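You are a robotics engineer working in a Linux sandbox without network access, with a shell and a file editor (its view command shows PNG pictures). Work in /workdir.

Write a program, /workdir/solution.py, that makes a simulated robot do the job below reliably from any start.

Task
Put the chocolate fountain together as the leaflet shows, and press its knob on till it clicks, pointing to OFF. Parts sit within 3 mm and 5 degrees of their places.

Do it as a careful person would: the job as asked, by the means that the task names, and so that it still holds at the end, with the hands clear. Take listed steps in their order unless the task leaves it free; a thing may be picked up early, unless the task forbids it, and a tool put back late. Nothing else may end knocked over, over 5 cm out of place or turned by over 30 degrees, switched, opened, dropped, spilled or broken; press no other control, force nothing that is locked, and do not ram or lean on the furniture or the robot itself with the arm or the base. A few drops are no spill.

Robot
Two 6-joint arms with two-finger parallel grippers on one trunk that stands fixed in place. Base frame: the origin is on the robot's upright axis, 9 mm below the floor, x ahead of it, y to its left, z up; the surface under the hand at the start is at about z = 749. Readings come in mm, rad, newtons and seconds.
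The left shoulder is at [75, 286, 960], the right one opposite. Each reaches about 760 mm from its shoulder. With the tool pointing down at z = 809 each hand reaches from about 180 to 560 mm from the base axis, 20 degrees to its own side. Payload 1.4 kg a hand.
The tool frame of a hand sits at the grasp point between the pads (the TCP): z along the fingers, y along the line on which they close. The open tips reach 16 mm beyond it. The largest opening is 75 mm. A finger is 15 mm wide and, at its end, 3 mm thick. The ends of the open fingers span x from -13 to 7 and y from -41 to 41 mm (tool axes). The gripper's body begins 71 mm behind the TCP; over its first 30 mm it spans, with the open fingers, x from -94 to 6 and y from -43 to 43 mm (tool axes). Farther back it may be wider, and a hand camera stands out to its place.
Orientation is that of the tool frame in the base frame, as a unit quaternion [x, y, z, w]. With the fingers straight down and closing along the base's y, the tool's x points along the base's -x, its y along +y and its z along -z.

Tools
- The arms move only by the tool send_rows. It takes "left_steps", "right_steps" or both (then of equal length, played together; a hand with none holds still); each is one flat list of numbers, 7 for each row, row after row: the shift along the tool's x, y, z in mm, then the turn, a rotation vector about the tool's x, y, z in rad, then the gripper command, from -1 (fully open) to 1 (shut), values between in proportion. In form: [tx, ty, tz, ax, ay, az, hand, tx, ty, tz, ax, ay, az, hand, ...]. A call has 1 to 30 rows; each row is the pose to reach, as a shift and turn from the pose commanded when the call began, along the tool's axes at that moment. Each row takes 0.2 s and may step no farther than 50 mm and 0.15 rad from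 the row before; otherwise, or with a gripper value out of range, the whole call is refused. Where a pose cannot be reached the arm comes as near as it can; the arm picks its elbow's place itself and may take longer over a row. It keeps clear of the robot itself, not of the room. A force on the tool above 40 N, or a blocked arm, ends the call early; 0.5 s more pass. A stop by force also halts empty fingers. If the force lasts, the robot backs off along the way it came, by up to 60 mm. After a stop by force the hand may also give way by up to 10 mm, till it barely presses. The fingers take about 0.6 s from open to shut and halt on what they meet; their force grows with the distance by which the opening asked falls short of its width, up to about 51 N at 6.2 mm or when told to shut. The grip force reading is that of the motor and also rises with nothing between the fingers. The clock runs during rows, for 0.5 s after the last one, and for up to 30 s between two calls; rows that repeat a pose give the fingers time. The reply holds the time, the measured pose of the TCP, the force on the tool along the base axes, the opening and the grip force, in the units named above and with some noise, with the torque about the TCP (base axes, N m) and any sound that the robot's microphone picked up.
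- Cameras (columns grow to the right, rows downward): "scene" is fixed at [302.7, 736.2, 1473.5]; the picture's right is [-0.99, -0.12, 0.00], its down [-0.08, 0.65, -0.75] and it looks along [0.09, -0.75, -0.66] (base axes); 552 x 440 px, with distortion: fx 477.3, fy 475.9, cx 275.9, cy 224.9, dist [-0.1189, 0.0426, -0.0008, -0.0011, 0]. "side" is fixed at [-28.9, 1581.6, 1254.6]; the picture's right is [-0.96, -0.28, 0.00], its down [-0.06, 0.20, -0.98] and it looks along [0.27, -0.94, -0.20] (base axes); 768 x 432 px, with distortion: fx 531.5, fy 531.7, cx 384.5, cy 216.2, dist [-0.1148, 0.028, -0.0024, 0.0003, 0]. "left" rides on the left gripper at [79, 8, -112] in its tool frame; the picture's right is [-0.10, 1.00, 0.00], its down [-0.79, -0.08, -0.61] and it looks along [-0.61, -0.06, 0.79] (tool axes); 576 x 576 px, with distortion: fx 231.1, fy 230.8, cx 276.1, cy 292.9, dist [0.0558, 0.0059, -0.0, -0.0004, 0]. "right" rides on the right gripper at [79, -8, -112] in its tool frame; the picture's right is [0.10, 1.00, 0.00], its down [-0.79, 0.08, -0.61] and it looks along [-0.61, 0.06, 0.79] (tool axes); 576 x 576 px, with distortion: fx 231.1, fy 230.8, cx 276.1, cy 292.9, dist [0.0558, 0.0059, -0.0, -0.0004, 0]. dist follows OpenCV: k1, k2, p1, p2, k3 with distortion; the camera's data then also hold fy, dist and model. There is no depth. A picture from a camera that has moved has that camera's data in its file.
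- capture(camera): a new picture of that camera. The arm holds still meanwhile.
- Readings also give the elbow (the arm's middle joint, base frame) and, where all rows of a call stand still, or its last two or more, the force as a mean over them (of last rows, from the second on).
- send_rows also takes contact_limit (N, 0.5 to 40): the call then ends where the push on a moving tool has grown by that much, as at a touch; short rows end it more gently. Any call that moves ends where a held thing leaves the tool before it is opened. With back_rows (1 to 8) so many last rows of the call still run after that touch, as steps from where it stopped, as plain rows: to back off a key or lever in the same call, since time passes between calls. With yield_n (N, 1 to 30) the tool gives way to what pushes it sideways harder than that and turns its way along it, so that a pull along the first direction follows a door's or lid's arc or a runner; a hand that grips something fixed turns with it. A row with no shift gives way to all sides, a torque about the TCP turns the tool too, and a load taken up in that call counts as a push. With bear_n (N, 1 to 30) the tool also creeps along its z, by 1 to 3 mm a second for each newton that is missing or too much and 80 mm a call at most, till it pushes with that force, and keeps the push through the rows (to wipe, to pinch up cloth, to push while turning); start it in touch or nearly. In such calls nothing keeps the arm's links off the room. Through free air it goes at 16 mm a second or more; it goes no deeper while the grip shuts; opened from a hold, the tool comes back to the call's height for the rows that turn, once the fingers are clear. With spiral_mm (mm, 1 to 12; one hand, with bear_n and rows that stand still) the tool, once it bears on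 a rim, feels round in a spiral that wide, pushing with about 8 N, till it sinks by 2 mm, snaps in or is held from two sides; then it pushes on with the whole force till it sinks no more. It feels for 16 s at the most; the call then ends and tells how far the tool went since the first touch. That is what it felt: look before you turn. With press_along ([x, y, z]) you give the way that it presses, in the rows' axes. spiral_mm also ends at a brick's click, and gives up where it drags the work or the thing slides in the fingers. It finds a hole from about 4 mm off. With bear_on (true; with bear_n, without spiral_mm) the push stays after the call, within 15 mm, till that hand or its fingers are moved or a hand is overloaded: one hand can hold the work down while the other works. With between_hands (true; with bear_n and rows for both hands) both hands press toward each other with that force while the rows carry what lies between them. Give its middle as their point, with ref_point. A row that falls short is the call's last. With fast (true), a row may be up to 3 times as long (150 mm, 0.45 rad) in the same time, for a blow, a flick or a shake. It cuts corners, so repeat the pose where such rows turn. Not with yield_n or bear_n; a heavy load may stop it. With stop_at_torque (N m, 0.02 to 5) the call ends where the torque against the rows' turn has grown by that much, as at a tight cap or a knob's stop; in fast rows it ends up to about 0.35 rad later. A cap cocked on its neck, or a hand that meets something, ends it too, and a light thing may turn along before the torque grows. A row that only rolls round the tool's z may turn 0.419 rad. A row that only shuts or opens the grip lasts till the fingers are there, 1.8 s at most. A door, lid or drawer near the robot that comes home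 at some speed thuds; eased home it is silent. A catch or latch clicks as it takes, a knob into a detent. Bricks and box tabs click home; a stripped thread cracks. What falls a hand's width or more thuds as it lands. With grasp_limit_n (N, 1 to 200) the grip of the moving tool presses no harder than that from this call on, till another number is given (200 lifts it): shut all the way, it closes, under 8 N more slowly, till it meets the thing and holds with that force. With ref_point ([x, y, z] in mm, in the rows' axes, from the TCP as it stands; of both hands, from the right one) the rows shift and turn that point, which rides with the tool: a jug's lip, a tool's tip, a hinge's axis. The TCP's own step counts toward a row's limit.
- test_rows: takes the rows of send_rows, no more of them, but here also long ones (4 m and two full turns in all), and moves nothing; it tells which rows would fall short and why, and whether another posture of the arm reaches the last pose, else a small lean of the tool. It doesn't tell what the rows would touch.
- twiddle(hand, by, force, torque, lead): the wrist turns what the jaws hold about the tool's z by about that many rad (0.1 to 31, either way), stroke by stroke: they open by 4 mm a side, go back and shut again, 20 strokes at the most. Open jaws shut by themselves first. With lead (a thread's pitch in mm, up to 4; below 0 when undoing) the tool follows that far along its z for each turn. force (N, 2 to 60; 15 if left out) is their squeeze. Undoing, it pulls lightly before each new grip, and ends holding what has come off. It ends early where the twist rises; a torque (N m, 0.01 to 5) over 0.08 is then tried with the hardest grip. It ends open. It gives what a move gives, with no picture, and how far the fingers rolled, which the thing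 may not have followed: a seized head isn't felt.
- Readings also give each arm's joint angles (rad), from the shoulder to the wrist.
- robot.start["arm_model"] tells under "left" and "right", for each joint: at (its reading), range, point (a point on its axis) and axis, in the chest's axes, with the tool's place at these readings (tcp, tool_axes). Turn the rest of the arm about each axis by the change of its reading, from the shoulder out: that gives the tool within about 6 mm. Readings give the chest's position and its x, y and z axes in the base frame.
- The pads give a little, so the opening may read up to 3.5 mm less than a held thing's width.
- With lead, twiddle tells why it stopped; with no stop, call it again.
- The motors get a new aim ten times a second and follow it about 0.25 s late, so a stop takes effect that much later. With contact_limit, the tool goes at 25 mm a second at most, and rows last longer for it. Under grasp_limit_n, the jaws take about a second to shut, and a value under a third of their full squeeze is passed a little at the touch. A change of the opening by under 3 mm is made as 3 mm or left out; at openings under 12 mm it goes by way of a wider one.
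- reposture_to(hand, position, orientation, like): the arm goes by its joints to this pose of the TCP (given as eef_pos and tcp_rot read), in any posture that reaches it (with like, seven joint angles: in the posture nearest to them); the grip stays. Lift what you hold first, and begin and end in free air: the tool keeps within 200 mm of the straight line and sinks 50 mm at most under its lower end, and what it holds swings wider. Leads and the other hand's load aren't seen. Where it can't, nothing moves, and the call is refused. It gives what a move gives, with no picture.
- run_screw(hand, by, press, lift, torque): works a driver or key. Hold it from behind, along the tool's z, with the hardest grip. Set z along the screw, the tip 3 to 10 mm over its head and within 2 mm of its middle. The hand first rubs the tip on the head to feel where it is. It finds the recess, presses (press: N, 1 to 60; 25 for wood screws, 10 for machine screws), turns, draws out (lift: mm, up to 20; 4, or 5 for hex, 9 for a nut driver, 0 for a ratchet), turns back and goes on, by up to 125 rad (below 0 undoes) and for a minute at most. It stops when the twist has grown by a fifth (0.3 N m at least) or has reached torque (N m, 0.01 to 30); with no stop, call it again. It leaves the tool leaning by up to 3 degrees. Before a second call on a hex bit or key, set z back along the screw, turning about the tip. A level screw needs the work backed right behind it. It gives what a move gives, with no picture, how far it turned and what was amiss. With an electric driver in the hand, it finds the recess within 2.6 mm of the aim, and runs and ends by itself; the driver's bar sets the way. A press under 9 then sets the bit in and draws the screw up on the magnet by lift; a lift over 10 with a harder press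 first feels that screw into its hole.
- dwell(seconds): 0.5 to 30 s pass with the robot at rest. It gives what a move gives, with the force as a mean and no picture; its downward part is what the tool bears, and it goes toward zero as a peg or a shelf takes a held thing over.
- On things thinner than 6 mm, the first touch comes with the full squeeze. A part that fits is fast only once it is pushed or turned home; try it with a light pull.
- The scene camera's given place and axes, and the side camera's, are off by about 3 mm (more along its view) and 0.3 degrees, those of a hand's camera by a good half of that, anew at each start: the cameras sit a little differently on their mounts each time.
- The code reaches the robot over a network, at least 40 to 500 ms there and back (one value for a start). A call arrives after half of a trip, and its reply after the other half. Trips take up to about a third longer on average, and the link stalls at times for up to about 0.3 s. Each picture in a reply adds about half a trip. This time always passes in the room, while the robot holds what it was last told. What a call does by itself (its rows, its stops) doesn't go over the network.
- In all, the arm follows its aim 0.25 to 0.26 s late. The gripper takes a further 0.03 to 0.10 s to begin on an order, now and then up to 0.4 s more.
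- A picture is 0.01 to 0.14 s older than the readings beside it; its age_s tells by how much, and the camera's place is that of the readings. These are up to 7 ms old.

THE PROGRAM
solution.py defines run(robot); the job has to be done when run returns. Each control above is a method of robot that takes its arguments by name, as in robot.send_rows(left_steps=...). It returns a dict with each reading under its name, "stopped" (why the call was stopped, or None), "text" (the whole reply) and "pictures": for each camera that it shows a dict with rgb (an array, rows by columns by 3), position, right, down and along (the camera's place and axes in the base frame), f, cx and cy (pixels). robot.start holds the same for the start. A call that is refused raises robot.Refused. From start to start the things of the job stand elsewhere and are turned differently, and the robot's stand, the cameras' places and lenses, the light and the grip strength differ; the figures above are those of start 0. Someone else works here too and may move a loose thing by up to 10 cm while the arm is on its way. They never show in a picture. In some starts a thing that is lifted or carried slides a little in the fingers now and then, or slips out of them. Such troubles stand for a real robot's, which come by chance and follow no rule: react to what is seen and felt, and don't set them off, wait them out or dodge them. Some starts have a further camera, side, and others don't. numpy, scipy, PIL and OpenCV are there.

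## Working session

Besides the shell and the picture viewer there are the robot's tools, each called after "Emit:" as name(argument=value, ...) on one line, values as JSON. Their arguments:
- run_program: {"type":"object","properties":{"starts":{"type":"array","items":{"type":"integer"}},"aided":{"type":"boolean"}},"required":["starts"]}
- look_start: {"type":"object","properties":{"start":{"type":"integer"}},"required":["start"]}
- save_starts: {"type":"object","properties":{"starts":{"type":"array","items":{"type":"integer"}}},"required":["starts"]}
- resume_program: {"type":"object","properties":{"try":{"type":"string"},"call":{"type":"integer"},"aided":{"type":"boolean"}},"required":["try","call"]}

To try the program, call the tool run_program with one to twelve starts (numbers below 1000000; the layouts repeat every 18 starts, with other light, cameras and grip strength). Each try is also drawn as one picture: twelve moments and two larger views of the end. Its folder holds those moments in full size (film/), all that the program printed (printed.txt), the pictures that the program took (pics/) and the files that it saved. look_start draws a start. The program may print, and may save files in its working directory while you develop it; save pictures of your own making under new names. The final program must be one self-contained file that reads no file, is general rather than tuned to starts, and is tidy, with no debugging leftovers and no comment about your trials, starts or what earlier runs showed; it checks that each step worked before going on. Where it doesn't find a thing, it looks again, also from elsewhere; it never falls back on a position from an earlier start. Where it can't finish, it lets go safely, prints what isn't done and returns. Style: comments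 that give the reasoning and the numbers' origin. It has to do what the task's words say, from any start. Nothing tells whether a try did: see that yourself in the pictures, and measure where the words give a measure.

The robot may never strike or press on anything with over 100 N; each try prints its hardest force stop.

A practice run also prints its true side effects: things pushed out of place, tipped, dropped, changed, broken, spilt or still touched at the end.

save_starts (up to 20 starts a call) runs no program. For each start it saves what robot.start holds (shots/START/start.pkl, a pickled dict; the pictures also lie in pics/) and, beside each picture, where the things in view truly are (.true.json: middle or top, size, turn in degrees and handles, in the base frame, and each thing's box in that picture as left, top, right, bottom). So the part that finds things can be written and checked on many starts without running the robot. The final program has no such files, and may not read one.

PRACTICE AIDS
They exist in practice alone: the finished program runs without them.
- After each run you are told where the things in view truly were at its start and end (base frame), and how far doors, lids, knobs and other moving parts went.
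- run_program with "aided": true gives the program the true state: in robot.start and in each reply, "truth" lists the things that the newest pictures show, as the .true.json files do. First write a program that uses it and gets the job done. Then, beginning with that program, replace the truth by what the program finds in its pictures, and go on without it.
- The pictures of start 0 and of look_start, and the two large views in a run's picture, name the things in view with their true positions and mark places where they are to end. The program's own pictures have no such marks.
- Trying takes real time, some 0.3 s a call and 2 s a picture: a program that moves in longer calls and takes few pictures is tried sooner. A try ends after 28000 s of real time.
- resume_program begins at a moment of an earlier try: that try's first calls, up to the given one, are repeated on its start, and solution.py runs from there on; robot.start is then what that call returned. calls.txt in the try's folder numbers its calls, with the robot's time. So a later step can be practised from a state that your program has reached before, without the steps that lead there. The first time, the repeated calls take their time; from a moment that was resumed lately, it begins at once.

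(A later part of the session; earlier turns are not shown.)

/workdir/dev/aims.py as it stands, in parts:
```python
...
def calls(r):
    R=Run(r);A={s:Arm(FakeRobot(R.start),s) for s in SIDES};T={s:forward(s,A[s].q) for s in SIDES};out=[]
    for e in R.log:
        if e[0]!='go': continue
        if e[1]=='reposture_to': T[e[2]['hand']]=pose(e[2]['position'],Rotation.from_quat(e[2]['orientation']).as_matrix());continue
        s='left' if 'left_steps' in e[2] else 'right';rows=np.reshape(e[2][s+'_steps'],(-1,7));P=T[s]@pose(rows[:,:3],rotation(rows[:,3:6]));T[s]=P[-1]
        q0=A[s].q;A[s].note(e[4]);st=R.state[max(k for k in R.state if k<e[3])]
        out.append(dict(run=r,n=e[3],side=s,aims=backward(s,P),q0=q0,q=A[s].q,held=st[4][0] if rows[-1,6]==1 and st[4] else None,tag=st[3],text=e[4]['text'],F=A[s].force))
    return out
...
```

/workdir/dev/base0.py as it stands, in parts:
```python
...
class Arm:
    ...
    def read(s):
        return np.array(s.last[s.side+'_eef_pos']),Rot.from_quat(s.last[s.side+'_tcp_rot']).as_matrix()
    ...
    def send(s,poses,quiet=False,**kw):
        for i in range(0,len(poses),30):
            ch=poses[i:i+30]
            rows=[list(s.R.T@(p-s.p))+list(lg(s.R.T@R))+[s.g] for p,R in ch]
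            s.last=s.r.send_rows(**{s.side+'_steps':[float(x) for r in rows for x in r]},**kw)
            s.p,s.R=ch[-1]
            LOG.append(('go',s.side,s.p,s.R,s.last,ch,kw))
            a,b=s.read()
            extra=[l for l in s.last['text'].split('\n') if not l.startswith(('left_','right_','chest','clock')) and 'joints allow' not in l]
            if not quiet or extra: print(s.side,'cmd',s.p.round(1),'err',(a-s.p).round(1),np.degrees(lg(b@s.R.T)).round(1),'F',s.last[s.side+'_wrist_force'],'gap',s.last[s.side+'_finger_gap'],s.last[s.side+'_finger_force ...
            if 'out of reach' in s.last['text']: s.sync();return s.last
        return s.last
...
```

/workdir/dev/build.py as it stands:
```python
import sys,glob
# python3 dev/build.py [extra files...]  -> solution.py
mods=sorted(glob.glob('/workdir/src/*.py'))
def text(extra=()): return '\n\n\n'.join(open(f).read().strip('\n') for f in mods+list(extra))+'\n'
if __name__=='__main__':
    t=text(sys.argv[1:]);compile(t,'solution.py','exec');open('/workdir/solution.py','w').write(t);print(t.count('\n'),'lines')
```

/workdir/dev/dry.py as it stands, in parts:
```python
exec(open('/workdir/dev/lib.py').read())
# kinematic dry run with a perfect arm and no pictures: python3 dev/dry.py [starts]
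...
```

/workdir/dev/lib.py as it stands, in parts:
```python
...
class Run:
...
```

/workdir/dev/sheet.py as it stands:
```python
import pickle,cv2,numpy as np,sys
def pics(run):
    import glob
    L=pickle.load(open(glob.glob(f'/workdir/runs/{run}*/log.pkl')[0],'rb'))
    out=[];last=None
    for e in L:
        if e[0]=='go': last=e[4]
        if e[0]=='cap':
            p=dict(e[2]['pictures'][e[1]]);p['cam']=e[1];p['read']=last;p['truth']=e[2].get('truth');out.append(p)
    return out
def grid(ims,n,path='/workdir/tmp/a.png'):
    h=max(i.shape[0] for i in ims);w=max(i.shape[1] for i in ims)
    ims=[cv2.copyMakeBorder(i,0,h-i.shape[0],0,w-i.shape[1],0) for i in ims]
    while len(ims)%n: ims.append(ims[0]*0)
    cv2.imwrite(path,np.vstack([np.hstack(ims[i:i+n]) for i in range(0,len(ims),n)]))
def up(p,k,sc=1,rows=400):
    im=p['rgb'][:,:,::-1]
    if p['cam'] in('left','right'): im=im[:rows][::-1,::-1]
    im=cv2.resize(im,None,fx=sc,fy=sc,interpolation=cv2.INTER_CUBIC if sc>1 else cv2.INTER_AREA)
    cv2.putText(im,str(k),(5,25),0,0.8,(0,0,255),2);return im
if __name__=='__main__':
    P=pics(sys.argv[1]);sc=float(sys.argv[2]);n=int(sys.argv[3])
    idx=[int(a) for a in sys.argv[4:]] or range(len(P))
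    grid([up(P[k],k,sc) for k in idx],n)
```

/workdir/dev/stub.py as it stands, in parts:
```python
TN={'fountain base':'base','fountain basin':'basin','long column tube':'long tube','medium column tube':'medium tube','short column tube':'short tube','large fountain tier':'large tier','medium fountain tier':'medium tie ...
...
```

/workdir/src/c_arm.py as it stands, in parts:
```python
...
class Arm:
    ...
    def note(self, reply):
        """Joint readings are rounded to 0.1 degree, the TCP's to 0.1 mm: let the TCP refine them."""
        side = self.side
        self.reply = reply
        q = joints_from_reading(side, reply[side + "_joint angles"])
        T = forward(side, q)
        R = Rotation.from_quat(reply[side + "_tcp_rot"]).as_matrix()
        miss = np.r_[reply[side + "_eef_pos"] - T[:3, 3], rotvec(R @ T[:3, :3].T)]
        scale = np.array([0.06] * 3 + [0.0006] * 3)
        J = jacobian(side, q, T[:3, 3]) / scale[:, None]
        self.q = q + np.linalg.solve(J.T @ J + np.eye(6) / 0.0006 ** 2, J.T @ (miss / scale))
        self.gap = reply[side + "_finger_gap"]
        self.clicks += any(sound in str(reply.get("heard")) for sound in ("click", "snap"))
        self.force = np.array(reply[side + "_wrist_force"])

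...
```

```bash
cd /workdir && df -h . | tail -1; du -sh runs; python3 dev/build.py dev/hooks.py dev/stub.py dev/trace.py
```

```text
/dev/vda        252G  3.8G   78G   5% /
1.5G	runs
1813 lines
```

Emit:
run_program(starts=[18,20,21,22,23,26,27,28,30,31,32,34], aided=true)

```text
start 18: the program ran to its end; ended at 1128 s after 414 calls; force stops 0; side effects: none; picture: runs/021_start18/film.png
truly, at the start (base frame, mm): fountain base middle [359.0, -74.0, 807.0], turned -95.0 degrees; fountain basin middle [361.0, 191.0, 763.0], turned -26.0 degrees; long column tube middle [202.0, -81.0, 793.0], turned -100.0 degrees; large fountain tier middle [242.0, -351.0, 761.0], turned -88.0 degrees; medium column tube middle [278.0, -194.0, 781.0], turned -151.0 degrees; medium fountain tier middle [470.0, -423.0, 759.0], turned 55.0 degrees; short column tube middle [540.0, -43.0, 773.0], turned -142.0 degrees; small fountain tier middle [541.0, 68.0, 757.0], turned -15.0 degrees; fountain crown middle [540.0, -148.0, 761.0], turned 36.0 degrees; fountain auger middle [414.0, -263.0, 849.0], turned -59.0 degrees; fountain knob middle [253.0, 42.0, 755.0], turned -71.0 degrees; drying peg middle [414.0, -263.0, 761.0], turned -59.0 degrees; green plug middle [399.0, -544.0, 750.0], turned -95.0 degrees; green lead middle [259.0, -557.0, 746.0]
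truly, at the end (base frame, mm): fountain base middle [359.0, -74.0, 807.0], turned -95.0 degrees; fountain basin middle [399.0, -78.0, 838.0], turned -56.0 degrees; long column tube middle [399.0, -78.0, 872.0], turned -8.0 degrees; large fountain tier middle [400.0, -79.0, 890.0], turned 73.0 degrees; medium column tube middle [400.0, -79.0, 946.0], turned 167.0 degrees; medium fountain tier middle [400.0, -79.0, 954.0], turned 102.0 degrees; short column tube middle [400.0, -79.0, 1000.0], turned -93.0 degrees; small fountain tier middle [400.0, -80.0, 1002.0], turned 3.0 degrees; fountain crown middle [400.0, -78.0, 1034.0], turned -16.0 degrees; fountain auger middle [398.0, -78.0, 936.0], turned -22.0 degrees; fountain knob middle [275.0, -67.0, 788.0], turned -96.0 degrees
truly, parts that move: date tag printer roll cover turns from 0 (shut) to 100 (open) degrees: -0 at the start, -0 to -0 on the way, -0 at the end

start 20: the program ran to its end; ended at 1108 s after 400 calls; force stops 0; side effects: none; picture: runs/021_start20/film.png
truly, at the start (base frame, mm): fountain base middle [418.0, -2.0, 811.0], turned 99.0 degrees; fountain basin middle [293.0, 198.0, 767.0], turned -75.0 degrees; long column tube middle [492.0, 156.0, 797.0], turned 101.0 degrees; large fountain tier middle [371.0, -357.0, 765.0], turned 10.0 degrees; medium column tube middle [367.0, -144.0, 785.0], turned -81.0 degrees; medium fountain tier middle [527.0, -219.0, 763.0], turned -139.0 degrees; short column tube middle [600.0, -10.0, 777.0], turned -100.0 degrees; small fountain tier middle [512.0, 269.0, 761.0], turned 41.0 degrees; fountain crown middle [584.0, 137.0, 765.0], turned -71.0 degrees; fountain auger middle [686.0, -250.0, 853.0], turned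 -67.0 degrees; fountain knob middle [294.0, -187.0, 759.0], turned -67.0 degrees
truly, at the end (base frame, mm): fountain base middle [418.0, -2.0, 811.0], turned 99.0 degrees; fountain basin middle [378.0, -7.0, 842.0], turned -88.0 degrees; long column tube middle [379.0, -8.0, 876.0], turned 80.0 degrees; large fountain tier middle [379.0, -7.0, 894.0], turned 131.0 degrees; medium column tube middle [379.0, -7.0, 950.0], turned -101.0 degrees; medium fountain tier middle [379.0, -7.0, 958.0], turned -108.0 degrees; short column tube middle [379.0, -8.0, 1004.0], turned -97.0 degrees; small fountain tier middle [379.0, -8.0, 1006.0], turned 7.0 degrees; fountain crown middle [378.0, -9.0, 1038.0], turned -91.0 degrees; fountain auger middle [378.0, -8.0, 940.0], turned -37.0 degrees; fountain knob middle [500.0, 12.0, 792.0], turned 100.0 degrees
truly, parts that move: date tag printer roll cover turns from 0 (shut) to 100 (open) degrees: -0 at the start, -0 to -0 on the way, -0 at the end

start 21: the program ran to its end; ended at 901 s after 320 calls; force stops 0; side effects: none; picture: runs/021_start21/film.png
truly, at the start (base frame, mm): fountain base middle [370.0, 138.0, 796.0], turned -78.0 degrees; fountain basin middle [304.0, 326.0, 751.0], turned 14.0 degrees; long column tube middle [538.0, 194.0, 781.0], turned 72.0 degrees; large fountain tier middle [339.0, -257.0, 749.0], turned -3.0 degrees; medium column tube middle [558.0, 17.0, 769.0], turned 134.0 degrees; medium fountain tier middle [426.0, -44.0, 747.0], turned -94.0 degrees; short column tube middle [319.0, -76.0, 761.0], turned -49.0 degrees; small fountain tier middle [515.0, 366.0, 745.0], turned -172.0 degrees; fountain crown middle [702.0, -62.0, 749.0], turned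 -169.0 degrees; fountain auger middle [609.0, -85.0, 837.0], turned -79.0 degrees; fountain knob middle [244.0, -22.0, 743.0], turned 126.0 degrees; green lead middle [423.0, -372.0, 734.0]; drying peg middle [609.0, -85.0, 749.0], turned -79.0 degrees; green plug middle [553.0, -320.0, 739.0], turned -79.0 degrees; green plug middle [563.0, -370.0, 739.0], turned -79.0 degrees
truly, at the end (base frame, mm): fountain base middle [370.0, 138.0, 796.0], turned -78.0 degrees; fountain basin middle [409.0, 146.0, 826.0], turned 14.0 degrees; long column tube middle [409.0, 146.0, 860.0], turned 144.0 degrees; large fountain tier middle [410.0, 146.0, 878.0], turned 114.0 degrees; medium column tube middle [409.0, 146.0, 934.0], turned 131.0 degrees; medium fountain tier middle [409.0, 146.0, 942.0], turned -86.0 degrees; short column tube middle [410.0, 147.0, 988.0], turned -15.0 degrees; small fountain tier middle [411.0, 146.0, 990.0], turned 157.0 degrees; fountain crown middle [736.0, -17.0, 749.0], turned -169.0 degrees; fountain auger middle [409.0, 147.0, 924.0], turned -54.0 degrees; fountain knob middle [244.0, -22.0, 743.0], turned 126.0 degrees
truly, parts that move: date tag printer roll cover turns from 0 (shut) to 100 (open) degrees: 10.3 at the start, 10.3 to 10.3 on the way, 10.3 at the end

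start 22: the program ran to its end; ended at 588 s after 213 calls; force stops 0; side effects: none; picture: runs/021_start22/film.png
truly, at the start (base frame, mm): fountain base middle [420.0, -133.0, 814.0], turned -95.0 degrees; fountain basin middle [298.0, 133.0, 769.0], turned -46.0 degrees; long column tube middle [551.0, -296.0, 799.0], turned -108.0 degrees; large fountain tier middle [220.0, -414.0, 767.0], turned 25.0 degrees; medium column tube middle [341.0, -257.0, 787.0], turned -98.0 degrees; medium fountain tier middle [402.0, -382.0, 765.0], turned -115.0 degrees; short column tube middle [239.0, -201.0, 779.0], turned 111.0 degrees; small fountain tier middle [530.0, 80.0, 763.0], turned -11.0 degrees; fountain crown middle [487.0, -518.0, 767.0], turned -127.0 degrees; fountain auger middle [531.0, -373.0, 855.0], turned -94.0 degrees; fountain knob middle [243.0, -109.0, 761.0], turned -65.0 degrees; green lead middle [246.0, -607.0, 752.0]; green plug middle [386.0, -596.0, 757.0], turned -96.0 degrees; drying peg middle [531.0, -373.0, 767.0], turned -94.0 degrees; green plug middle [380.0, -648.0, 757.0], turned -96.0 degrees; orange lead middle [234.0, -714.0, 752.0]
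truly, at the end (base frame, mm): fountain base middle [420.0, -133.0, 814.0], turned -95.0 degrees; fountain basin middle [460.0, -136.0, 844.0], turned -92.0 degrees; long column tube middle [460.0, -137.0, 878.0], turned -100.0 degrees; large fountain tier middle [220.0, -414.0, 767.0], turned 25.0 degrees; medium column tube middle [341.0, -257.0, 787.0], turned -98.0 degrees; medium fountain tier middle [402.0, -382.0, 765.0], turned -115.0 degrees; short column tube middle [239.0, -201.0, 779.0], turned 111.0 degrees; small fountain tier middle [530.0, 80.0, 763.0], turned -11.0 degrees; fountain crown middle [487.0, -518.0, 767.0], turned -127.0 degrees; fountain auger middle [460.0, -137.0, 942.0], turned -73.0 degrees; fountain knob middle [243.0, -109.0, 761.0], turned -65.0 degrees; green lead middle [246.0, -607.0, 752.0]; green plug middle [386.0, -596.0, 757.0], turned -96.0 degrees; green plug middle [380.0, -648.0, 757.0], turned -96.0 degrees; orange lead middle [234.0, -714.0, 752.0]; drying peg middle [532.0, -373.0, 767.0], turned -94.0 degrees

start 23: the program ran to its end; ended at 530 s after 179 calls; force stops 0; side effects: none; picture: runs/021_start23/film.png
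truly, at the start (base frame, mm): fountain base middle [516.0, -112.0, 805.0], turned 92.0 degrees; fountain basin middle [386.0, 105.0, 760.0], turned -71.0 degrees; long column tube middle [446.0, -327.0, 790.0], turned 118.0 degrees; large fountain tier middle [342.0, -441.0, 758.0], turned 94.0 degrees; medium column tube middle [345.0, -292.0, 778.0], turned -43.0 degrees; medium fountain tier middle [502.0, -462.0, 756.0], turned 86.0 degrees; short column tube middle [583.0, -246.0, 770.0], turned 43.0 degrees; small fountain tier middle [589.0, 86.0, 754.0], turned -28.0 degrees; fountain crown middle [310.0, -91.0, 758.0], turned -135.0 degrees; fountain auger middle [644.0, -390.0, 846.0], turned -95.0 degrees; fountain knob middle [362.0, -196.0, 752.0], turned 94.0 degrees; green lead middle [411.0, -612.0, 743.0]; drying peg middle [644.0, -390.0, 758.0], turned -95.0 degrees; green plug middle [546.0, -577.0, 748.0], turned -86.0 degrees
truly, at the end (base frame, mm): fountain base middle [515.0, -113.0, 805.0], turned 91.0 degrees; fountain basin middle [476.0, -114.0, 835.0], turned -92.0 degrees; long column tube middle [476.0, -113.0, 869.0], turned 124.0 degrees; large fountain tier middle [476.0, -112.0, 888.0], turned 129.0 degrees; medium column tube middle [345.0, -292.0, 778.0], turned -43.0 degrees; medium fountain tier middle [502.0, -462.0, 756.0], turned 86.0 degrees; short column tube middle [583.0, -246.0, 770.0], turned 43.0 degrees; small fountain tier middle [589.0, 86.0, 754.0], turned -28.0 degrees; fountain crown middle [310.0, -91.0, 758.0], turned -135.0 degrees; fountain auger middle [476.0, -114.0, 933.0], turned -72.0 degrees; fountain knob middle [362.0, -196.0, 752.0], turned 94.0 degrees

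start 26: the program ran to its end; ended at 1385 s after 474 calls; force stops 0; side effects: none; picture: runs/021_start26/film.png
truly, at the start (base frame, mm): fountain base middle [452.0, -126.0, 800.0], turned -106.0 degrees; fountain basin middle [461.0, 135.0, 756.0], turned -102.0 degrees; long column tube middle [589.0, 53.0, 786.0], turned -92.0 degrees; large fountain tier middle [276.0, -327.0, 754.0], turned -100.0 degrees; medium column tube middle [256.0, -174.0, 774.0], turned -2.0 degrees; medium fountain tier middle [470.0, -451.0, 752.0], turned -42.0 degrees; short column tube middle [281.0, -53.0, 766.0], turned 31.0 degrees; small fountain tier middle [632.0, 179.0, 750.0], turned -105.0 degrees; fountain crown middle [582.0, -304.0, 754.0], turned 2.0 degrees; fountain auger middle [471.0, -286.0, 842.0], turned -77.0 degrees; fountain knob middle [307.0, 101.0, 748.0], turned 66.0 degrees; drying peg middle [471.0, -286.0, 754.0], turned -77.0 degrees
truly, at the end (base frame, mm): fountain base middle [452.0, -126.0, 800.0], turned -106.0 degrees; fountain basin middle [491.0, -136.0, 831.0], turned -123.0 degrees; long column tube middle [491.0, -137.0, 865.0], turned -108.0 degrees; large fountain tier middle [491.0, -136.0, 883.0], turned -145.0 degrees; medium column tube middle [492.0, -137.0, 939.0], turned -55.0 degrees; medium fountain tier middle [492.0, -136.0, 947.0], turned 3.0 degrees; short column tube middle [492.0, -137.0, 993.0], turned -24.0 degrees; small fountain tier middle [492.0, -137.0, 995.0], turned -136.0 degrees; fountain crown middle [493.0, -137.0, 1027.0], turned 16.0 degrees; fountain auger middle [491.0, -136.0, 929.0], turned -57.0 degrees; fountain knob middle [371.0, -103.0, 781.0], turned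 -105.0 degrees
truly, parts that move: date tag printer roll cover turns from 0 (shut) to 100 (open) degrees: -0 at the start, -0 to -0 on the way, -0 at the end

start 27: the program ran to its end; ended at 1038 s after 346 calls; force stops 0; side effects: none; picture: runs/021_start27/film.png
truly, at the start (base frame, mm): fountain base middle [539.0, 88.0, 799.0], turned 103.0 degrees; fountain basin middle [306.0, 259.0, 755.0], turned -75.0 degrees; long column tube middle [557.0, 248.0, 785.0], turned -59.0 degrees; large fountain tier middle [380.0, -231.0, 753.0], turned -10.0 degrees; medium column tube middle [377.0, 36.0, 773.0], turned -22.0 degrees; medium fountain tier middle [669.0, -220.0, 751.0], turned 46.0 degrees; short column tube middle [368.0, -77.0, 765.0], turned -171.0 degrees; small fountain tier middle [551.0, 371.0, 749.0], turned -152.0 degrees; fountain crown middle [552.0, -67.0, 753.0], turned 106.0 degrees; fountain auger middle [694.0, -66.0, 841.0], turned -73.0 degrees; fountain knob middle [307.0, 44.0, 747.0], turned 158.0 degrees
truly, at the end (base frame, mm): fountain base middle [538.0, 89.0, 799.0], turned 107.0 degrees; fountain basin middle [500.0, 78.0, 830.0], turned -83.0 degrees; long column tube middle [499.0, 77.0, 864.0], turned -81.0 degrees; large fountain tier middle [499.0, 76.0, 882.0], turned 70.0 degrees; medium column tube middle [498.0, 77.0, 938.0], turned -35.0 degrees; medium fountain tier middle [669.0, -220.0, 751.0], turned 46.0 degrees; short column tube middle [368.0, -77.0, 765.0], turned -171.0 degrees; small fountain tier middle [551.0, 371.0, 749.0], turned -152.0 degrees; fountain crown middle [552.0, -67.0, 753.0], turned 106.0 degrees; fountain auger middle [499.0, 77.0, 928.0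], turned -64.0 degrees; fountain knob middle [307.0, 44.0, 747.0], turned 158.0 degrees
truly, parts that move: date tag printer roll cover turns from 0 (shut) to 100 (open) degrees: 17.9 at the start, 17.9 to 17.9 on the way, 17.9 at the end

start 28: the program ran to its end; ended at 1172 s after 426 calls; force stops 0; side effects: none; picture: runs/021_start28/film.png
truly, at the start (base frame, mm): fountain base middle [374.0, -3.0, 802.0], turned -93.0 degrees; fountain basin middle [328.0, 257.0, 757.0], turned -94.0 degrees; long column tube middle [514.0, 162.0, 787.0], turned 179.0 degrees; large fountain tier middle [235.0, -315.0, 755.0], turned -30.0 degrees; medium column tube middle [334.0, -164.0, 775.0], turned -142.0 degrees; medium fountain tier middle [446.0, -315.0, 753.0], turned -57.0 degrees; short column tube middle [541.0, -41.0, 767.0], turned -55.0 degrees; small fountain tier middle [498.0, 259.0, 751.0], turned -170.0 degrees; fountain crown middle [542.0, -157.0, 755.0], turned -124.0 degrees; fountain auger middle [579.0, -287.0, 843.0], turned -77.0 degrees; fountain knob middle [204.0, -6.0, 749.0], turned -47.0 degrees; green lead middle [290.0, -489.0, 740.0]; orange lead middle [283.0, -597.0, 740.0]; green plug middle [426.0, -523.0, 745.0], turned -93.0 degrees; green plug middle [429.0, -471.0, 745.0], turned -93.0 degrees; orange plug middle [422.0, -579.0, 745.0], turned -93.0 degrees
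truly, at the end (base frame, mm): fountain base middle [374.0, -3.0, 802.0], turned -93.0 degrees; fountain basin middle [414.0, -5.0, 832.0], turned -119.0 degrees; long column tube middle [414.0, -6.0, 866.0], turned 159.0 degrees; large fountain tier middle [415.0, -7.0, 884.0], turned -16.0 degrees; medium column tube middle [415.0, -6.0, 940.0], turned -154.0 degrees; medium fountain tier middle [416.0, -6.0, 948.0], turned -6.0 degrees; short column tube middle [415.0, -5.0, 994.0], turned -163.0 degrees; small fountain tier middle [416.0, -6.0, 996.0], turned 159.0 degrees; fountain crown middle [523.0, -6.0, 762.0], turned 102.0 degrees; fountain auger middle [414.0, -6.0, 930.0], turned -45.0 degrees; fountain knob middle [204.0, -6.0, 749.0], turned -47.0 degrees; fountain leaflet middle [709.0, 23.0, 870.0], turned -93.0 degrees; drying peg middle [580.0, -287.0, 755.0], turned -77.0 degrees; date tag printer roll cover middle [931.0, 73.0, 958.0], turned to -0.0 degrees (shut 0.0, open 100.0); box of orange halves middle [992.0, -221.0, 912.0], turned 87.0 degrees; green plug middle [429.0, -471.0, 745.0], turned -93.0 degrees
truly, parts that move: date tag printer roll cover turns from 0 (shut) to 100 (open) degrees: -0 at the start, -0 to -0 on the way, -0 at the end

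start 30: the program ran to its end; ended at 1333 s after 424 calls; force stops 0; side effects: none; picture: runs/021_start30/film.png
truly, at the start (base frame, mm): fountain base middle [411.0, -176.0, 796.0], turned -98.0 degrees; fountain basin middle [351.0, 62.0, 751.0], turned 80.0 degrees; long column tube middle [567.0, -310.0, 781.0], turned -19.0 degrees; large fountain tier middle [254.0, -499.0, 749.0], turned 101.0 degrees; medium column tube middle [583.0, -137.0, 769.0], turned -108.0 degrees; medium fountain tier middle [514.0, -465.0, 747.0], turned -87.0 degrees; short column tube middle [216.0, -360.0, 761.0], turned 61.0 degrees; small fountain tier middle [511.0, -1.0, 745.0], turned 0.0 degrees; fountain crown middle [309.0, -346.0, 749.0], turned 87.0 degrees; fountain auger middle [456.0, -334.0, 837.0], turned -88.0 degrees; fountain knob middle [252.0, -174.0, 743.0], turned 155.0 degrees; drying peg middle [456.0, -334.0, 749.0], turned -88.0 degrees; green lead middle [277.0, -643.0, 734.0]; green plug middle [417.0, -634.0, 738.0], turned -97.0 degrees
truly, at the end (base frame, mm): fountain base middle [411.0, -176.0, 796.0], turned -98.0 degrees; fountain basin middle [451.0, -182.0, 826.0], turned 77.0 degrees; long column tube middle [451.0, -182.0, 860.0], turned -57.0 degrees; large fountain tier middle [451.0, -182.0, 878.0], turned -117.0 degrees; medium column tube middle [451.0, -182.0, 934.0], turned -86.0 degrees; medium fountain tier middle [451.0, -182.0, 942.0], turned -50.0 degrees; short column tube middle [451.0, -182.0, 988.0], turned 119.0 degrees; small fountain tier middle [452.0, -182.0, 990.0], turned 21.0 degrees; fountain crown middle [451.0, -182.0, 1022.0], turned 167.0 degrees; fountain auger middle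 [450.0, -182.0, 924.0], turned -86.0 degrees; fountain knob middle [327.0, -164.0, 776.0], turned -99.0 degrees
truly, parts that move: date tag printer roll cover turns from 0 (shut) to 100 (open) degrees: -0 at the start, -0 to -0 on the way, -0 at the end

start 31: the program ran to its end; ended at 744 s after 255 calls; force stops 0; side effects: none; picture: runs/021_start31/film.png
truly, at the start (base frame, mm): fountain base middle [526.0, -215.0, 804.0], turned 79.0 degrees; fountain basin middle [400.0, 88.0, 760.0], turned -171.0 degrees; long column tube middle [542.0, -65.0, 790.0], turned 2.0 degrees; large fountain tier middle [314.0, -433.0, 757.0], turned 80.0 degrees; medium column tube middle [359.0, -192.0, 778.0], turned 17.0 degrees; medium fountain tier middle [445.0, -551.0, 756.0], turned 161.0 degrees; short column tube middle [286.0, -233.0, 770.0], turned 168.0 degrees; small fountain tier middle [631.0, 21.0, 754.0], turned -22.0 degrees; fountain crown middle [459.0, -354.0, 758.0], turned -59.0 degrees; fountain auger middle [625.0, -413.0, 846.0], turned -68.0 degrees; fountain knob middle [621.0, -78.0, 752.0], turned -156.0 degrees; drying peg middle [625.0, -413.0, 758.0], turned -68.0 degrees
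truly, at the end (base frame, mm): fountain base middle [526.0, -215.0, 804.0], turned 78.0 degrees; fountain basin middle [488.0, -207.0, 835.0], turned 146.0 degrees; long column tube middle [488.0, -207.0, 869.0], turned -9.0 degrees; large fountain tier middle [488.0, -208.0, 887.0], turned -179.0 degrees; medium column tube middle [488.0, -207.0, 943.0], turned 21.0 degrees; medium fountain tier middle [445.0, -551.0, 756.0], turned 161.0 degrees; short column tube middle [286.0, -233.0, 770.0], turned 168.0 degrees; small fountain tier middle [631.0, 21.0, 754.0], turned -22.0 degrees; fountain crown middle [459.0, -354.0, 758.0], turned -59.0 degrees; fountain auger middle [487.0, -207.0, 933.0], turned -47.0 degrees; fountain knob middle [621.0, -78.0, 752.0], turned -156.0 degrees

start 32: the program ran to its end; ended at 151 s after 43 calls; force stops 0; side effects: none; picture: runs/021_start32/film.png
truly, at the start (base frame, mm): fountain base middle [365.0, -21.0, 812.0], turned -86.0 degrees; fountain basin middle [290.0, 208.0, 768.0], turned -98.0 degrees; long column tube middle [465.0, 166.0, 798.0], turned -113.0 degrees; large fountain tier middle [345.0, -332.0, 765.0], turned -76.0 degrees; medium column tube middle [345.0, -185.0, 786.0], turned -100.0 degrees; medium fountain tier middle [489.0, -264.0, 764.0], turned -79.0 degrees; short column tube middle [526.0, 74.0, 778.0], turned -132.0 degrees; small fountain tier middle [469.0, 285.0, 762.0], turned -151.0 degrees; fountain crown middle [572.0, -17.0, 766.0], turned -93.0 degrees; fountain auger middle [588.0, -207.0, 854.0], turned -92.0 degrees; fountain knob middle [467.0, -142.0, 760.0], turned 107.0 degrees; drying peg middle [588.0, -207.0, 766.0], turned -92.0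 degrees
truly, at the end (base frame, mm): fountain base middle [365.0, -21.0, 812.0], turned -86.0 degrees; fountain basin middle [290.0, 208.0, 768.0], turned -98.0 degrees; long column tube middle [465.0, 166.0, 798.0], turned -113.0 degrees; large fountain tier middle [345.0, -332.0, 765.0], turned -76.0 degrees; medium column tube middle [345.0, -185.0, 786.0], turned -100.0 degrees; medium fountain tier middle [489.0, -264.0, 764.0], turned -79.0 degrees; short column tube middle [526.0, 74.0, 778.0], turned -132.0 degrees; small fountain tier middle [469.0, 285.0, 762.0], turned -151.0 degrees; fountain crown middle [572.0, -17.0, 766.0], turned -93.0 degrees; fountain auger middle [588.0, -207.0, 854.0], turned -92.0 degrees; fountain knob middle [467.0, -142.0, 760.0], turned 107.0 degrees; drying peg middle [588.0, -207.0, 766.0], turned -92.0 degrees; fountain leaflet middle [710.0, 140.0, 880.0], turned -82.0 degrees

start 34: the program ran to its end; ended at 861 s after 289 calls; force stops 0; side effects: none; picture: runs/021_start34/film.png
truly, at the start (base frame, mm): fountain base middle [486.0, -25.0, 797.0], turned 89.0 degrees; fountain basin middle [336.0, 170.0, 752.0], turned -84.0 degrees; long column tube middle [508.0, 148.0, 782.0], turned -46.0 degrees; large fountain tier middle [316.0, -338.0, 750.0], turned -96.0 degrees; medium column tube middle [307.0, -217.0, 770.0], turned 30.0 degrees; medium fountain tier middle [507.0, -393.0, 748.0], turned -176.0 degrees; short column tube middle [554.0, -221.0, 762.0], turned 48.0 degrees; small fountain tier middle [558.0, 267.0, 746.0], turned 97.0 degrees; fountain crown middle [710.0, -286.0, 750.0], turned 103.0 degrees; fountain auger middle [613.0, -342.0, 838.0], turned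 -96.0 degrees; fountain knob middle [266.0, -16.0, 744.0], turned -40.0 degrees; drying peg middle [613.0, -342.0, 750.0], turned -96.0 degrees; green lead middle [413.0, -551.0, 735.0]; green plug middle [547.0, -512.0, 740.0], turned -84.0 degrees
truly, at the end (base frame, mm): fountain base middle [487.0, -27.0, 797.0], turned 81.0 degrees; fountain basin middle [448.0, -20.0, 828.0], turned -124.0 degrees; long column tube middle [448.0, -21.0, 862.0], turned -62.0 degrees; large fountain tier middle [448.0, -22.0, 880.0], turned -117.0 degrees; medium column tube middle [447.0, -21.0, 936.0], turned 76.0 degrees; medium fountain tier middle [448.0, -21.0, 944.0], turned -135.0 degrees; short column tube middle [448.0, -21.0, 989.0], turned 75.0 degrees; small fountain tier middle [558.0, 267.0, 746.0], turned 97.0 degrees; fountain crown middle [710.0, -286.0, 750.0], turned 103.0 degrees; fountain auger middle [447.0, -21.0, 925.0], turned -56.0 degrees; fountain knob middle [266.0, -16.0, 744.0], turned -40.0 degrees
```

```bash
cd /workdir
cat > dev/sum <<'EOF'
#!/bin/bash
# dev/sum RUNGLOB: troubles and ends
for d in /workdir/runs/$1; do echo "== $(basename $d) $(grep '^END' $d/printed.txt | cut -c1-26)"; grep -E '!!|\*\*|\[call|FIND_AGAIN|ASSEMBLE|Error|not done' $d/printed.txt | sed -E 's/.*ASSEMBLE (..)[a-z]* ?(..)?[a-z]* cpu.*/@\1\2/; s/ +/ /g; s/ cpu.*//; s/Trouble //; s/the //g; s/ is not where it was/ missing/; s/send_rows //' | cut -c1-${2:-110} | awk '/^@/{p=$0;next}{if(p){printf "%s",p;p=""};printf "%s;",$0}END{print " " p}'; done
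EOF
chmod +x dev/sum; dev/sum '021*'
```

```text
== 021_start18 END 414 1127.9 cpu 137.758
@ba ** MOVED at call 32 basin [361. 191. 763.] -> [366. 191. 763.] tilt 0;@shtu ** MOVED at call 254 short tube [540. -43. 773.] -> [538. -38. 773.] tilt 1;@smti ** MOVED at call 280 small tier [541. 68. 757.] -> [544. 14. 757.] tilt 0; !! small tier missing; 283 807s FIND_AGAIN small tier;@kn !! left hand has no free view; [call 406 ['heard: snap'] None ]; 
== 021_start20 END 400 1108.2 cpu 134.320
@ba ** MOVED at call 34 basin [293. 198. 767.] -> [297. 202. 767.] tilt 0;@kn [call 388 ['heard: snap'] None ]; 
== 021_start21 END 320 901.2 cpu 125.1577
@smti 270 779s FIND_AGAIN knob;@cr ** MOVED at call 312 crown [702. -62. 749.] -> [736. -17. 749.] tilt 0; !! crown missing; 315 890s FIND_AGAIN crown; !! no grasp takes crown to its place; 
== 021_start22 END 213 587.9 cpu 121.9541
@ba ** MOVED at call 33 basin [298. 133. 769.] -> [302. 134. 770.] tilt 1;@lati !! large tier missing; 135 406s FIND_AGAIN large tier; !! large tier missing; 148 437s FIND_AGAIN large tier; !! large tier missing; 161 467s FIND_AGAIN large tier; !! large tier missing; 174 497s FIND_AGAIN large tier; !! large tier missing; 187 528s FIND_AGAIN large tier; !! large tier missing; 200 557s FIND_AGAIN large tier; !! large tier missing; !! large tier could not be fitted; 
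== 021_start23 END 179 530.1 cpu 94.05930
@ba ** MOVED at call 46 basin [386. 105. 760.] -> [384. 113. 761.] tilt 1;@metu 178 525s FIND_AGAIN base; !! right hand has no free view; !! left hand has no free view; r=f(self,*a,**k); r=list(_find(self,names,*a,**k));print(' find',' '.join(f'{sn(n)}:{s:.2f}@{T[0,3]:.0f},{T[1,3]:.0f}' for s,n,;TypeError: 'float' object is not subscriptable; 
== 021_start26 END 474 1385.3 cpu 138.870
@ba ** MOVED at call 31 basin [461. 135. 756.] -> [460. 140. 756.] tilt 0;@lati ** MOVED at call 131 large tier [ 276. -327. 754.] -> [ 305. -370. 754.] tilt 0; !! large tier missing; 134 412s FIND_AGAIN large tier;@kn !! knob did not click; [call 463 ['heard: snap'] None ]; 
== 021_start27 END 346 1037.5 cpu 124.418
@ba !! basin does not go on; ** MOVED at call 111 basin [308. 259. 755.] -> [385. 296. 755.] tilt 0; !! basin missing; 114 360s FIND_AGAIN basin; ** MOVED at call 127 basin [385. 296. 755.] -> [390. 301. 755.] tilt 1; !! base missing; ** MOVED at call 152 basin [383. 297. 755.] -> [389. 302. 755.] tilt 0;@meti 345 1033s FIND_AGAIN base; !! left hand has no free view; !! right hand has no free view; r=f(self,*a,**k); r=list(_find(self,names,*a,**k));print(' find',' '.join(f'{sn(n)}:{s:.2f}@{T[0,3]:.0f},{T[1,3]:.0f}' for s,n,;TypeError: 'float' object is not subscriptable; 
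== 021_start28 END 426 1172.2 cpu 133.015
@ba ** MOVED at call 34 basin [328. 257. 757.] -> [333. 259. 757.] tilt 0;@meti [call 212 ['stopped in row 10 (right hand): held thing left tool; commanded pose is now measured one'] stoppe; !! right arm was stopped: stopped in row 10 (right hand): held thing left tool; commanded pose is now measure; 215 626s FIND_AGAIN medium tier;@shtu ** MOVED at call 262 crown [ 543. -157. 755.] -> [ 548. -158. 755.] tilt 0; !! short tube missing; ** MOVED at call 265 crown [ 551. -158. 755.] -> [ 547. -160. 755.] tilt 0; 265 753s FIND_AGAIN short tube; ** MOVED at call 280 crown [ 546. -161. 755.] -> [ 541. -161. 755.] tilt 0; !! short tube missing; 283 797s FIND_AGAIN short tube; ** MOVED at call 299 crown [ 541. -161. 755.] -> [ 545. -162. 755.] tilt 0; !! short tube missing; 302 844s FIND_AGAIN short tube; ** MOVED at call 316 crown [ 547. -164. 755.] -> [ 546. -187. 755.] tilt 0;@smti 347 960s FIND_AGAIN crown;@cr [call 401 ['heard: thud', 'stopped in row 8 (right hand): held thing left tool; commanded pose is now measure; !! right arm was stopped: stopped in row 8 (right hand): held thing left tool; commanded pose is now measured; 404 1113s FIND_AGAIN crown; !! crown is nowhere to be seen; r=f(self,*a,**k); 
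== 021_start30 END 424 1333.0 cpu 127.807
@kn [call 412 ['heard: snap'] None ]; 
== 021_start31 END 255 744.2 cpu 111.5360
@ba !! base missing; 66 195s FIND_AGAIN base;@meti 254 741s FIND_AGAIN base; !! right hand has no free view; !! left hand has no free view; r=f(self,*a,**k); r=list(_find(self,names,*a,**k));print(' find',' '.join(f'{sn(n)}:{s:.2f}@{T[0,3]:.0f},{T[1,3]:.0f}' for s,n,;TypeError: 'float' object is not subscriptable; 
== 021_start32 END 43 150.5 cpu 95.783602
 !! left hand has no free view; !! knob is nowhere to be seen; r=f(self,*a,**k); 
== 021_start34 END 289 861.0 cpu 119.8693
@smti 288 854s FIND_AGAIN base; !! right hand has no free view; !! left hand has no free view; r=f(self,*a,**k); r=list(_find(self,names,*a,**k));print(' find',' '.join(f'{sn(n)}:{s:.2f}@{T[0,3]:.0f},{T[1,3]:.0f}' for s,n,;TypeError: 'float' object is not subscriptable; 
```

```bash
cd /workdir && cat > dev/lg <<'EOF'
#!/bin/bash
# dev/lg RUNDIR from to [width]: log lines between call numbers
awk -v a=$2 -v b=$3 '/^ *[0-9]+ /{n=$1} n>=a && n<=b && NF' /workdir/runs/$1/printed.txt | sed '/^Traceback/,$d' | sed -E 's/ +/ /g; s/\. / /g; s/\.\]/]/g; s/\[ /[/g; s/ \| *$//' | cut -c1-${4:-170}
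EOF
chmod +x dev/lg; dev/lg 021_start28 204 216; echo; dev/lg 021_start28 392 410; cat > dev/call.py <<'EOF'
exec(open('/workdir/dev/lib.py').read())
R=Run(sys.argv[1])
for e in R.log:
    if e[0]=='go' and int(sys.argv[2])<=e[3]<=int(sys.argv[3]):
        s=e[2].get('hand') or ('left' if 'left_steps' in e[2] else 'right');o=e[4]
        print(e[3],e[1][:6],s[0],len(e[2].get(s+'_steps',[]))//7,o['clock'],o[s+'_eef_pos'],o[s+'_finger_gap'],o[s+'_finger_force'],o[s+'_wrist_force'],o[s+'_moment'],o.get('heard') or '',(o['stopped'] or '')[:20])
    if e[0]=='cap' and int(sys.argv[2])<=e[3]<=int(sys.argv[3]) and len(sys.argv)>4:
        print(e[3],'cap',[(t['centre'],t['yaw'],t['tilt']) for t in e[2].get('truth',()) if TN.get(t['name'])==sys.argv[4].replace('_',' ')])
EOF
python3 dev/call.py 021_start28 208 218 medium_tier;python3 dev/call.py 021_start28 396 408 crown
```

```text
 204 602s TAKE medium tier right p50 y45 w46 c1 cpu 103
 205 gap 75 -> 74.9
 207 610s look#65 right base:47/24 peg:50/33 meti:90/153 shtu:66/65 crown:71/93
 209 613s look#66 right peg:58/22 meti:79/175 shtu:72/56 crown:61/102
 210 619s ease right [-1 -0.9 -0.9] trim [0 1 2 -2 2 -0] F [-1.3 -0.1 -0.9]
 211 gap 0 -> 44.9
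 [call 212 send_rows ['stopped in row 10 (right hand): the held thing left the tool; the commanded pose is now the measured one'] stopped in row 10 (right hand): the held
 !! Trouble the right arm was stopped: stopped in row 10 (right hand): the held thing left the tool; the commanded pose is now the measured one
 213 624s GIVE_UP medium tier right p50 y45 w46 c1 cpu 103
 215 gap 75 -> 75.0
 215 626s FIND_AGAIN medium tier cpu 103

 392 gap 75 -> 75.0
 394 1092s look#116 right base:49/37 peg:67/60 crown:72/151
 396 1096s look#117 right peg:76/69 crown:75/181
 397 1102s ease right [-0.7 -0.6 -1.2] trim [0 0 3 -4 -0 1] F [-1.2 0 -0.9]
 398 gap 0 -> 54.8
 400 1106s look#118 right peg:55/65 crown:82/182
 400 1106s FIT crown right p45 y-142 w56 c1 cpu 130
 [call 401 send_rows ['heard: thud', 'stopped in row 8 (right hand): the held thing left the tool; the commanded pose is now the measured one'] stopped in row 8 (right ha
 !! Trouble the right arm was stopped: stopped in row 8 (right hand): the held thing left the tool; the commanded pose is now the measured one
 402 1111s GIVE_UP crown right p45 y-142 w56 c1 cpu 130
 404 gap 75 -> 75.0
 404 1113s FIND_AGAIN crown cpu 130
 406 1117s look#119 right base:55/55 peg:23/24 basin:40/126 lati:64/69 meti:14/25
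 find crown:0.32@648,-93
 408 1120s look#120 right basin:70/61 lati:100/22
 find crown:0.37@653,-88
 410 1123s look#121 right basin:86/56
 find crown:0.33@654,-85
208 send_r r 8 612.7 [435.1, -317.5, 770.9] 74.9 0.1 [0.1, 0.4, -2.1] [0.0, -0.04, 0.03]  
209 cap [([446.0, -315.0, 753.0], -57.0, 0)]
210 send_r r 26 619.1 [444.9, -317.3, 758.5] 74.9 0.1 [-1.3, -0.1, -0.9] [0.01, -0.07, 0.05]  
211 send_r r 2 620.3 [445.0, -317.0, 758.6] 44.9 55.5 [0.8, -0.7, 0.2] [0.01, -0.04, 0.03]  
212 send_r r 10 622.8 [449.2, -317.6, 817.0] 0.0 25.5 [2.2, 0.5, -1.2] [0.0, 0.04, 0.03]  stopped in row 10 (r
213 repost r 0 623.7 [449.1, -317.1, 816.9] 0.0 43.5 [-1.0, -0.3, -1.0] [0.01, 0.02, 0.01]  
214 send_r r 1 624.5 [449.1, -316.7, 816.9] 0.0 43.4 [1.1, -1.0, -0.1] [0.03, 0.05, 0.03]  
215 send_r r 2 626.0 [449.1, -316.7, 816.9] 75.0 0.1 [1.0, -0.9, -0.6] [-0.01, 0.03, 0.04]  
216 send_r r 14 629.4 [406.4, -314.5, 932.0] 75.0 0.2 [-4.8, -0.3, -2.2] [-0.01, -0.04, -0.03]  
217 cap [([447.0, -318.0, 753.0], -55.0, 0)]
218 send_r r 5 631.6 [421.3, -314.2, 893.2] 75.0 0.1 [-1.7, -1.6, -1.4] [0.0, -0.04, 0.01]  
396 cap [([546.0, -187.0, 755.0], -138.0, 0)]
397 send_r r 28 1102.5 [546.7, -191.5, 753.1] 75.0 0.1 [-1.2, 0.0, -0.9] [-0.02, 0.0, 0.01]  
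398 send_r r 2 1103.7 [546.7, -191.4, 753.2] 54.8 55.7 [0.0, -0.3, -0.5] [0.02, -0.07, 0.02]  
399 send_r r 10 1106.3 [544.3, -191.7, 806.0] 54.8 56.3 [-0.9, -0.9, -0.7] [0.03, 0.01, 0.0]  
400 cap [([543.0, -188.0, 807.0], -138.0, 0)]
401 send_r r 19 1110.0 [527.6, -71.2, 973.2] 0.0 37.7 [0.8, 0.6, 0.1] [0.01, 0.04, -0.03] thud stopped in row 8 (ri
402 repost r 0 1110.9 [528.0, -71.7, 973.2] 0.0 37.7 [-1.0, -0.4, -0.9] [-0.01, 0.02, -0.04]  
403 send_r r 1 1111.7 [527.8, -71.4, 973.1] 0.0 37.7 [-2.0, -0.8, -1.6] [0.0, -0.03, -0.01]  
404 send_r r 2 1113.2 [527.9, -71.7, 973.1] 75.0 0.1 [-1.3, -0.5, -1.5] [0.04, -0.01, 0.01]  
405 send_r r 15 1117.2 [483.8, -126.9, 909.3] 75.0 0.2 [0.3, 1.4, 0.3] [0.04, 0.01, -0.03]  
406 cap [([523.0, -6.0, 762.0], 102.0, 74)]
407 send_r r 11 1120.5 [556.8, -135.9, 934.9] 75.0 0.0 [3.2, 0.5, 0.1] [-0.02, -0.02, 0.05]  
408 cap [([523.0, -6.0, 762.0], 102.0, 74)]
```

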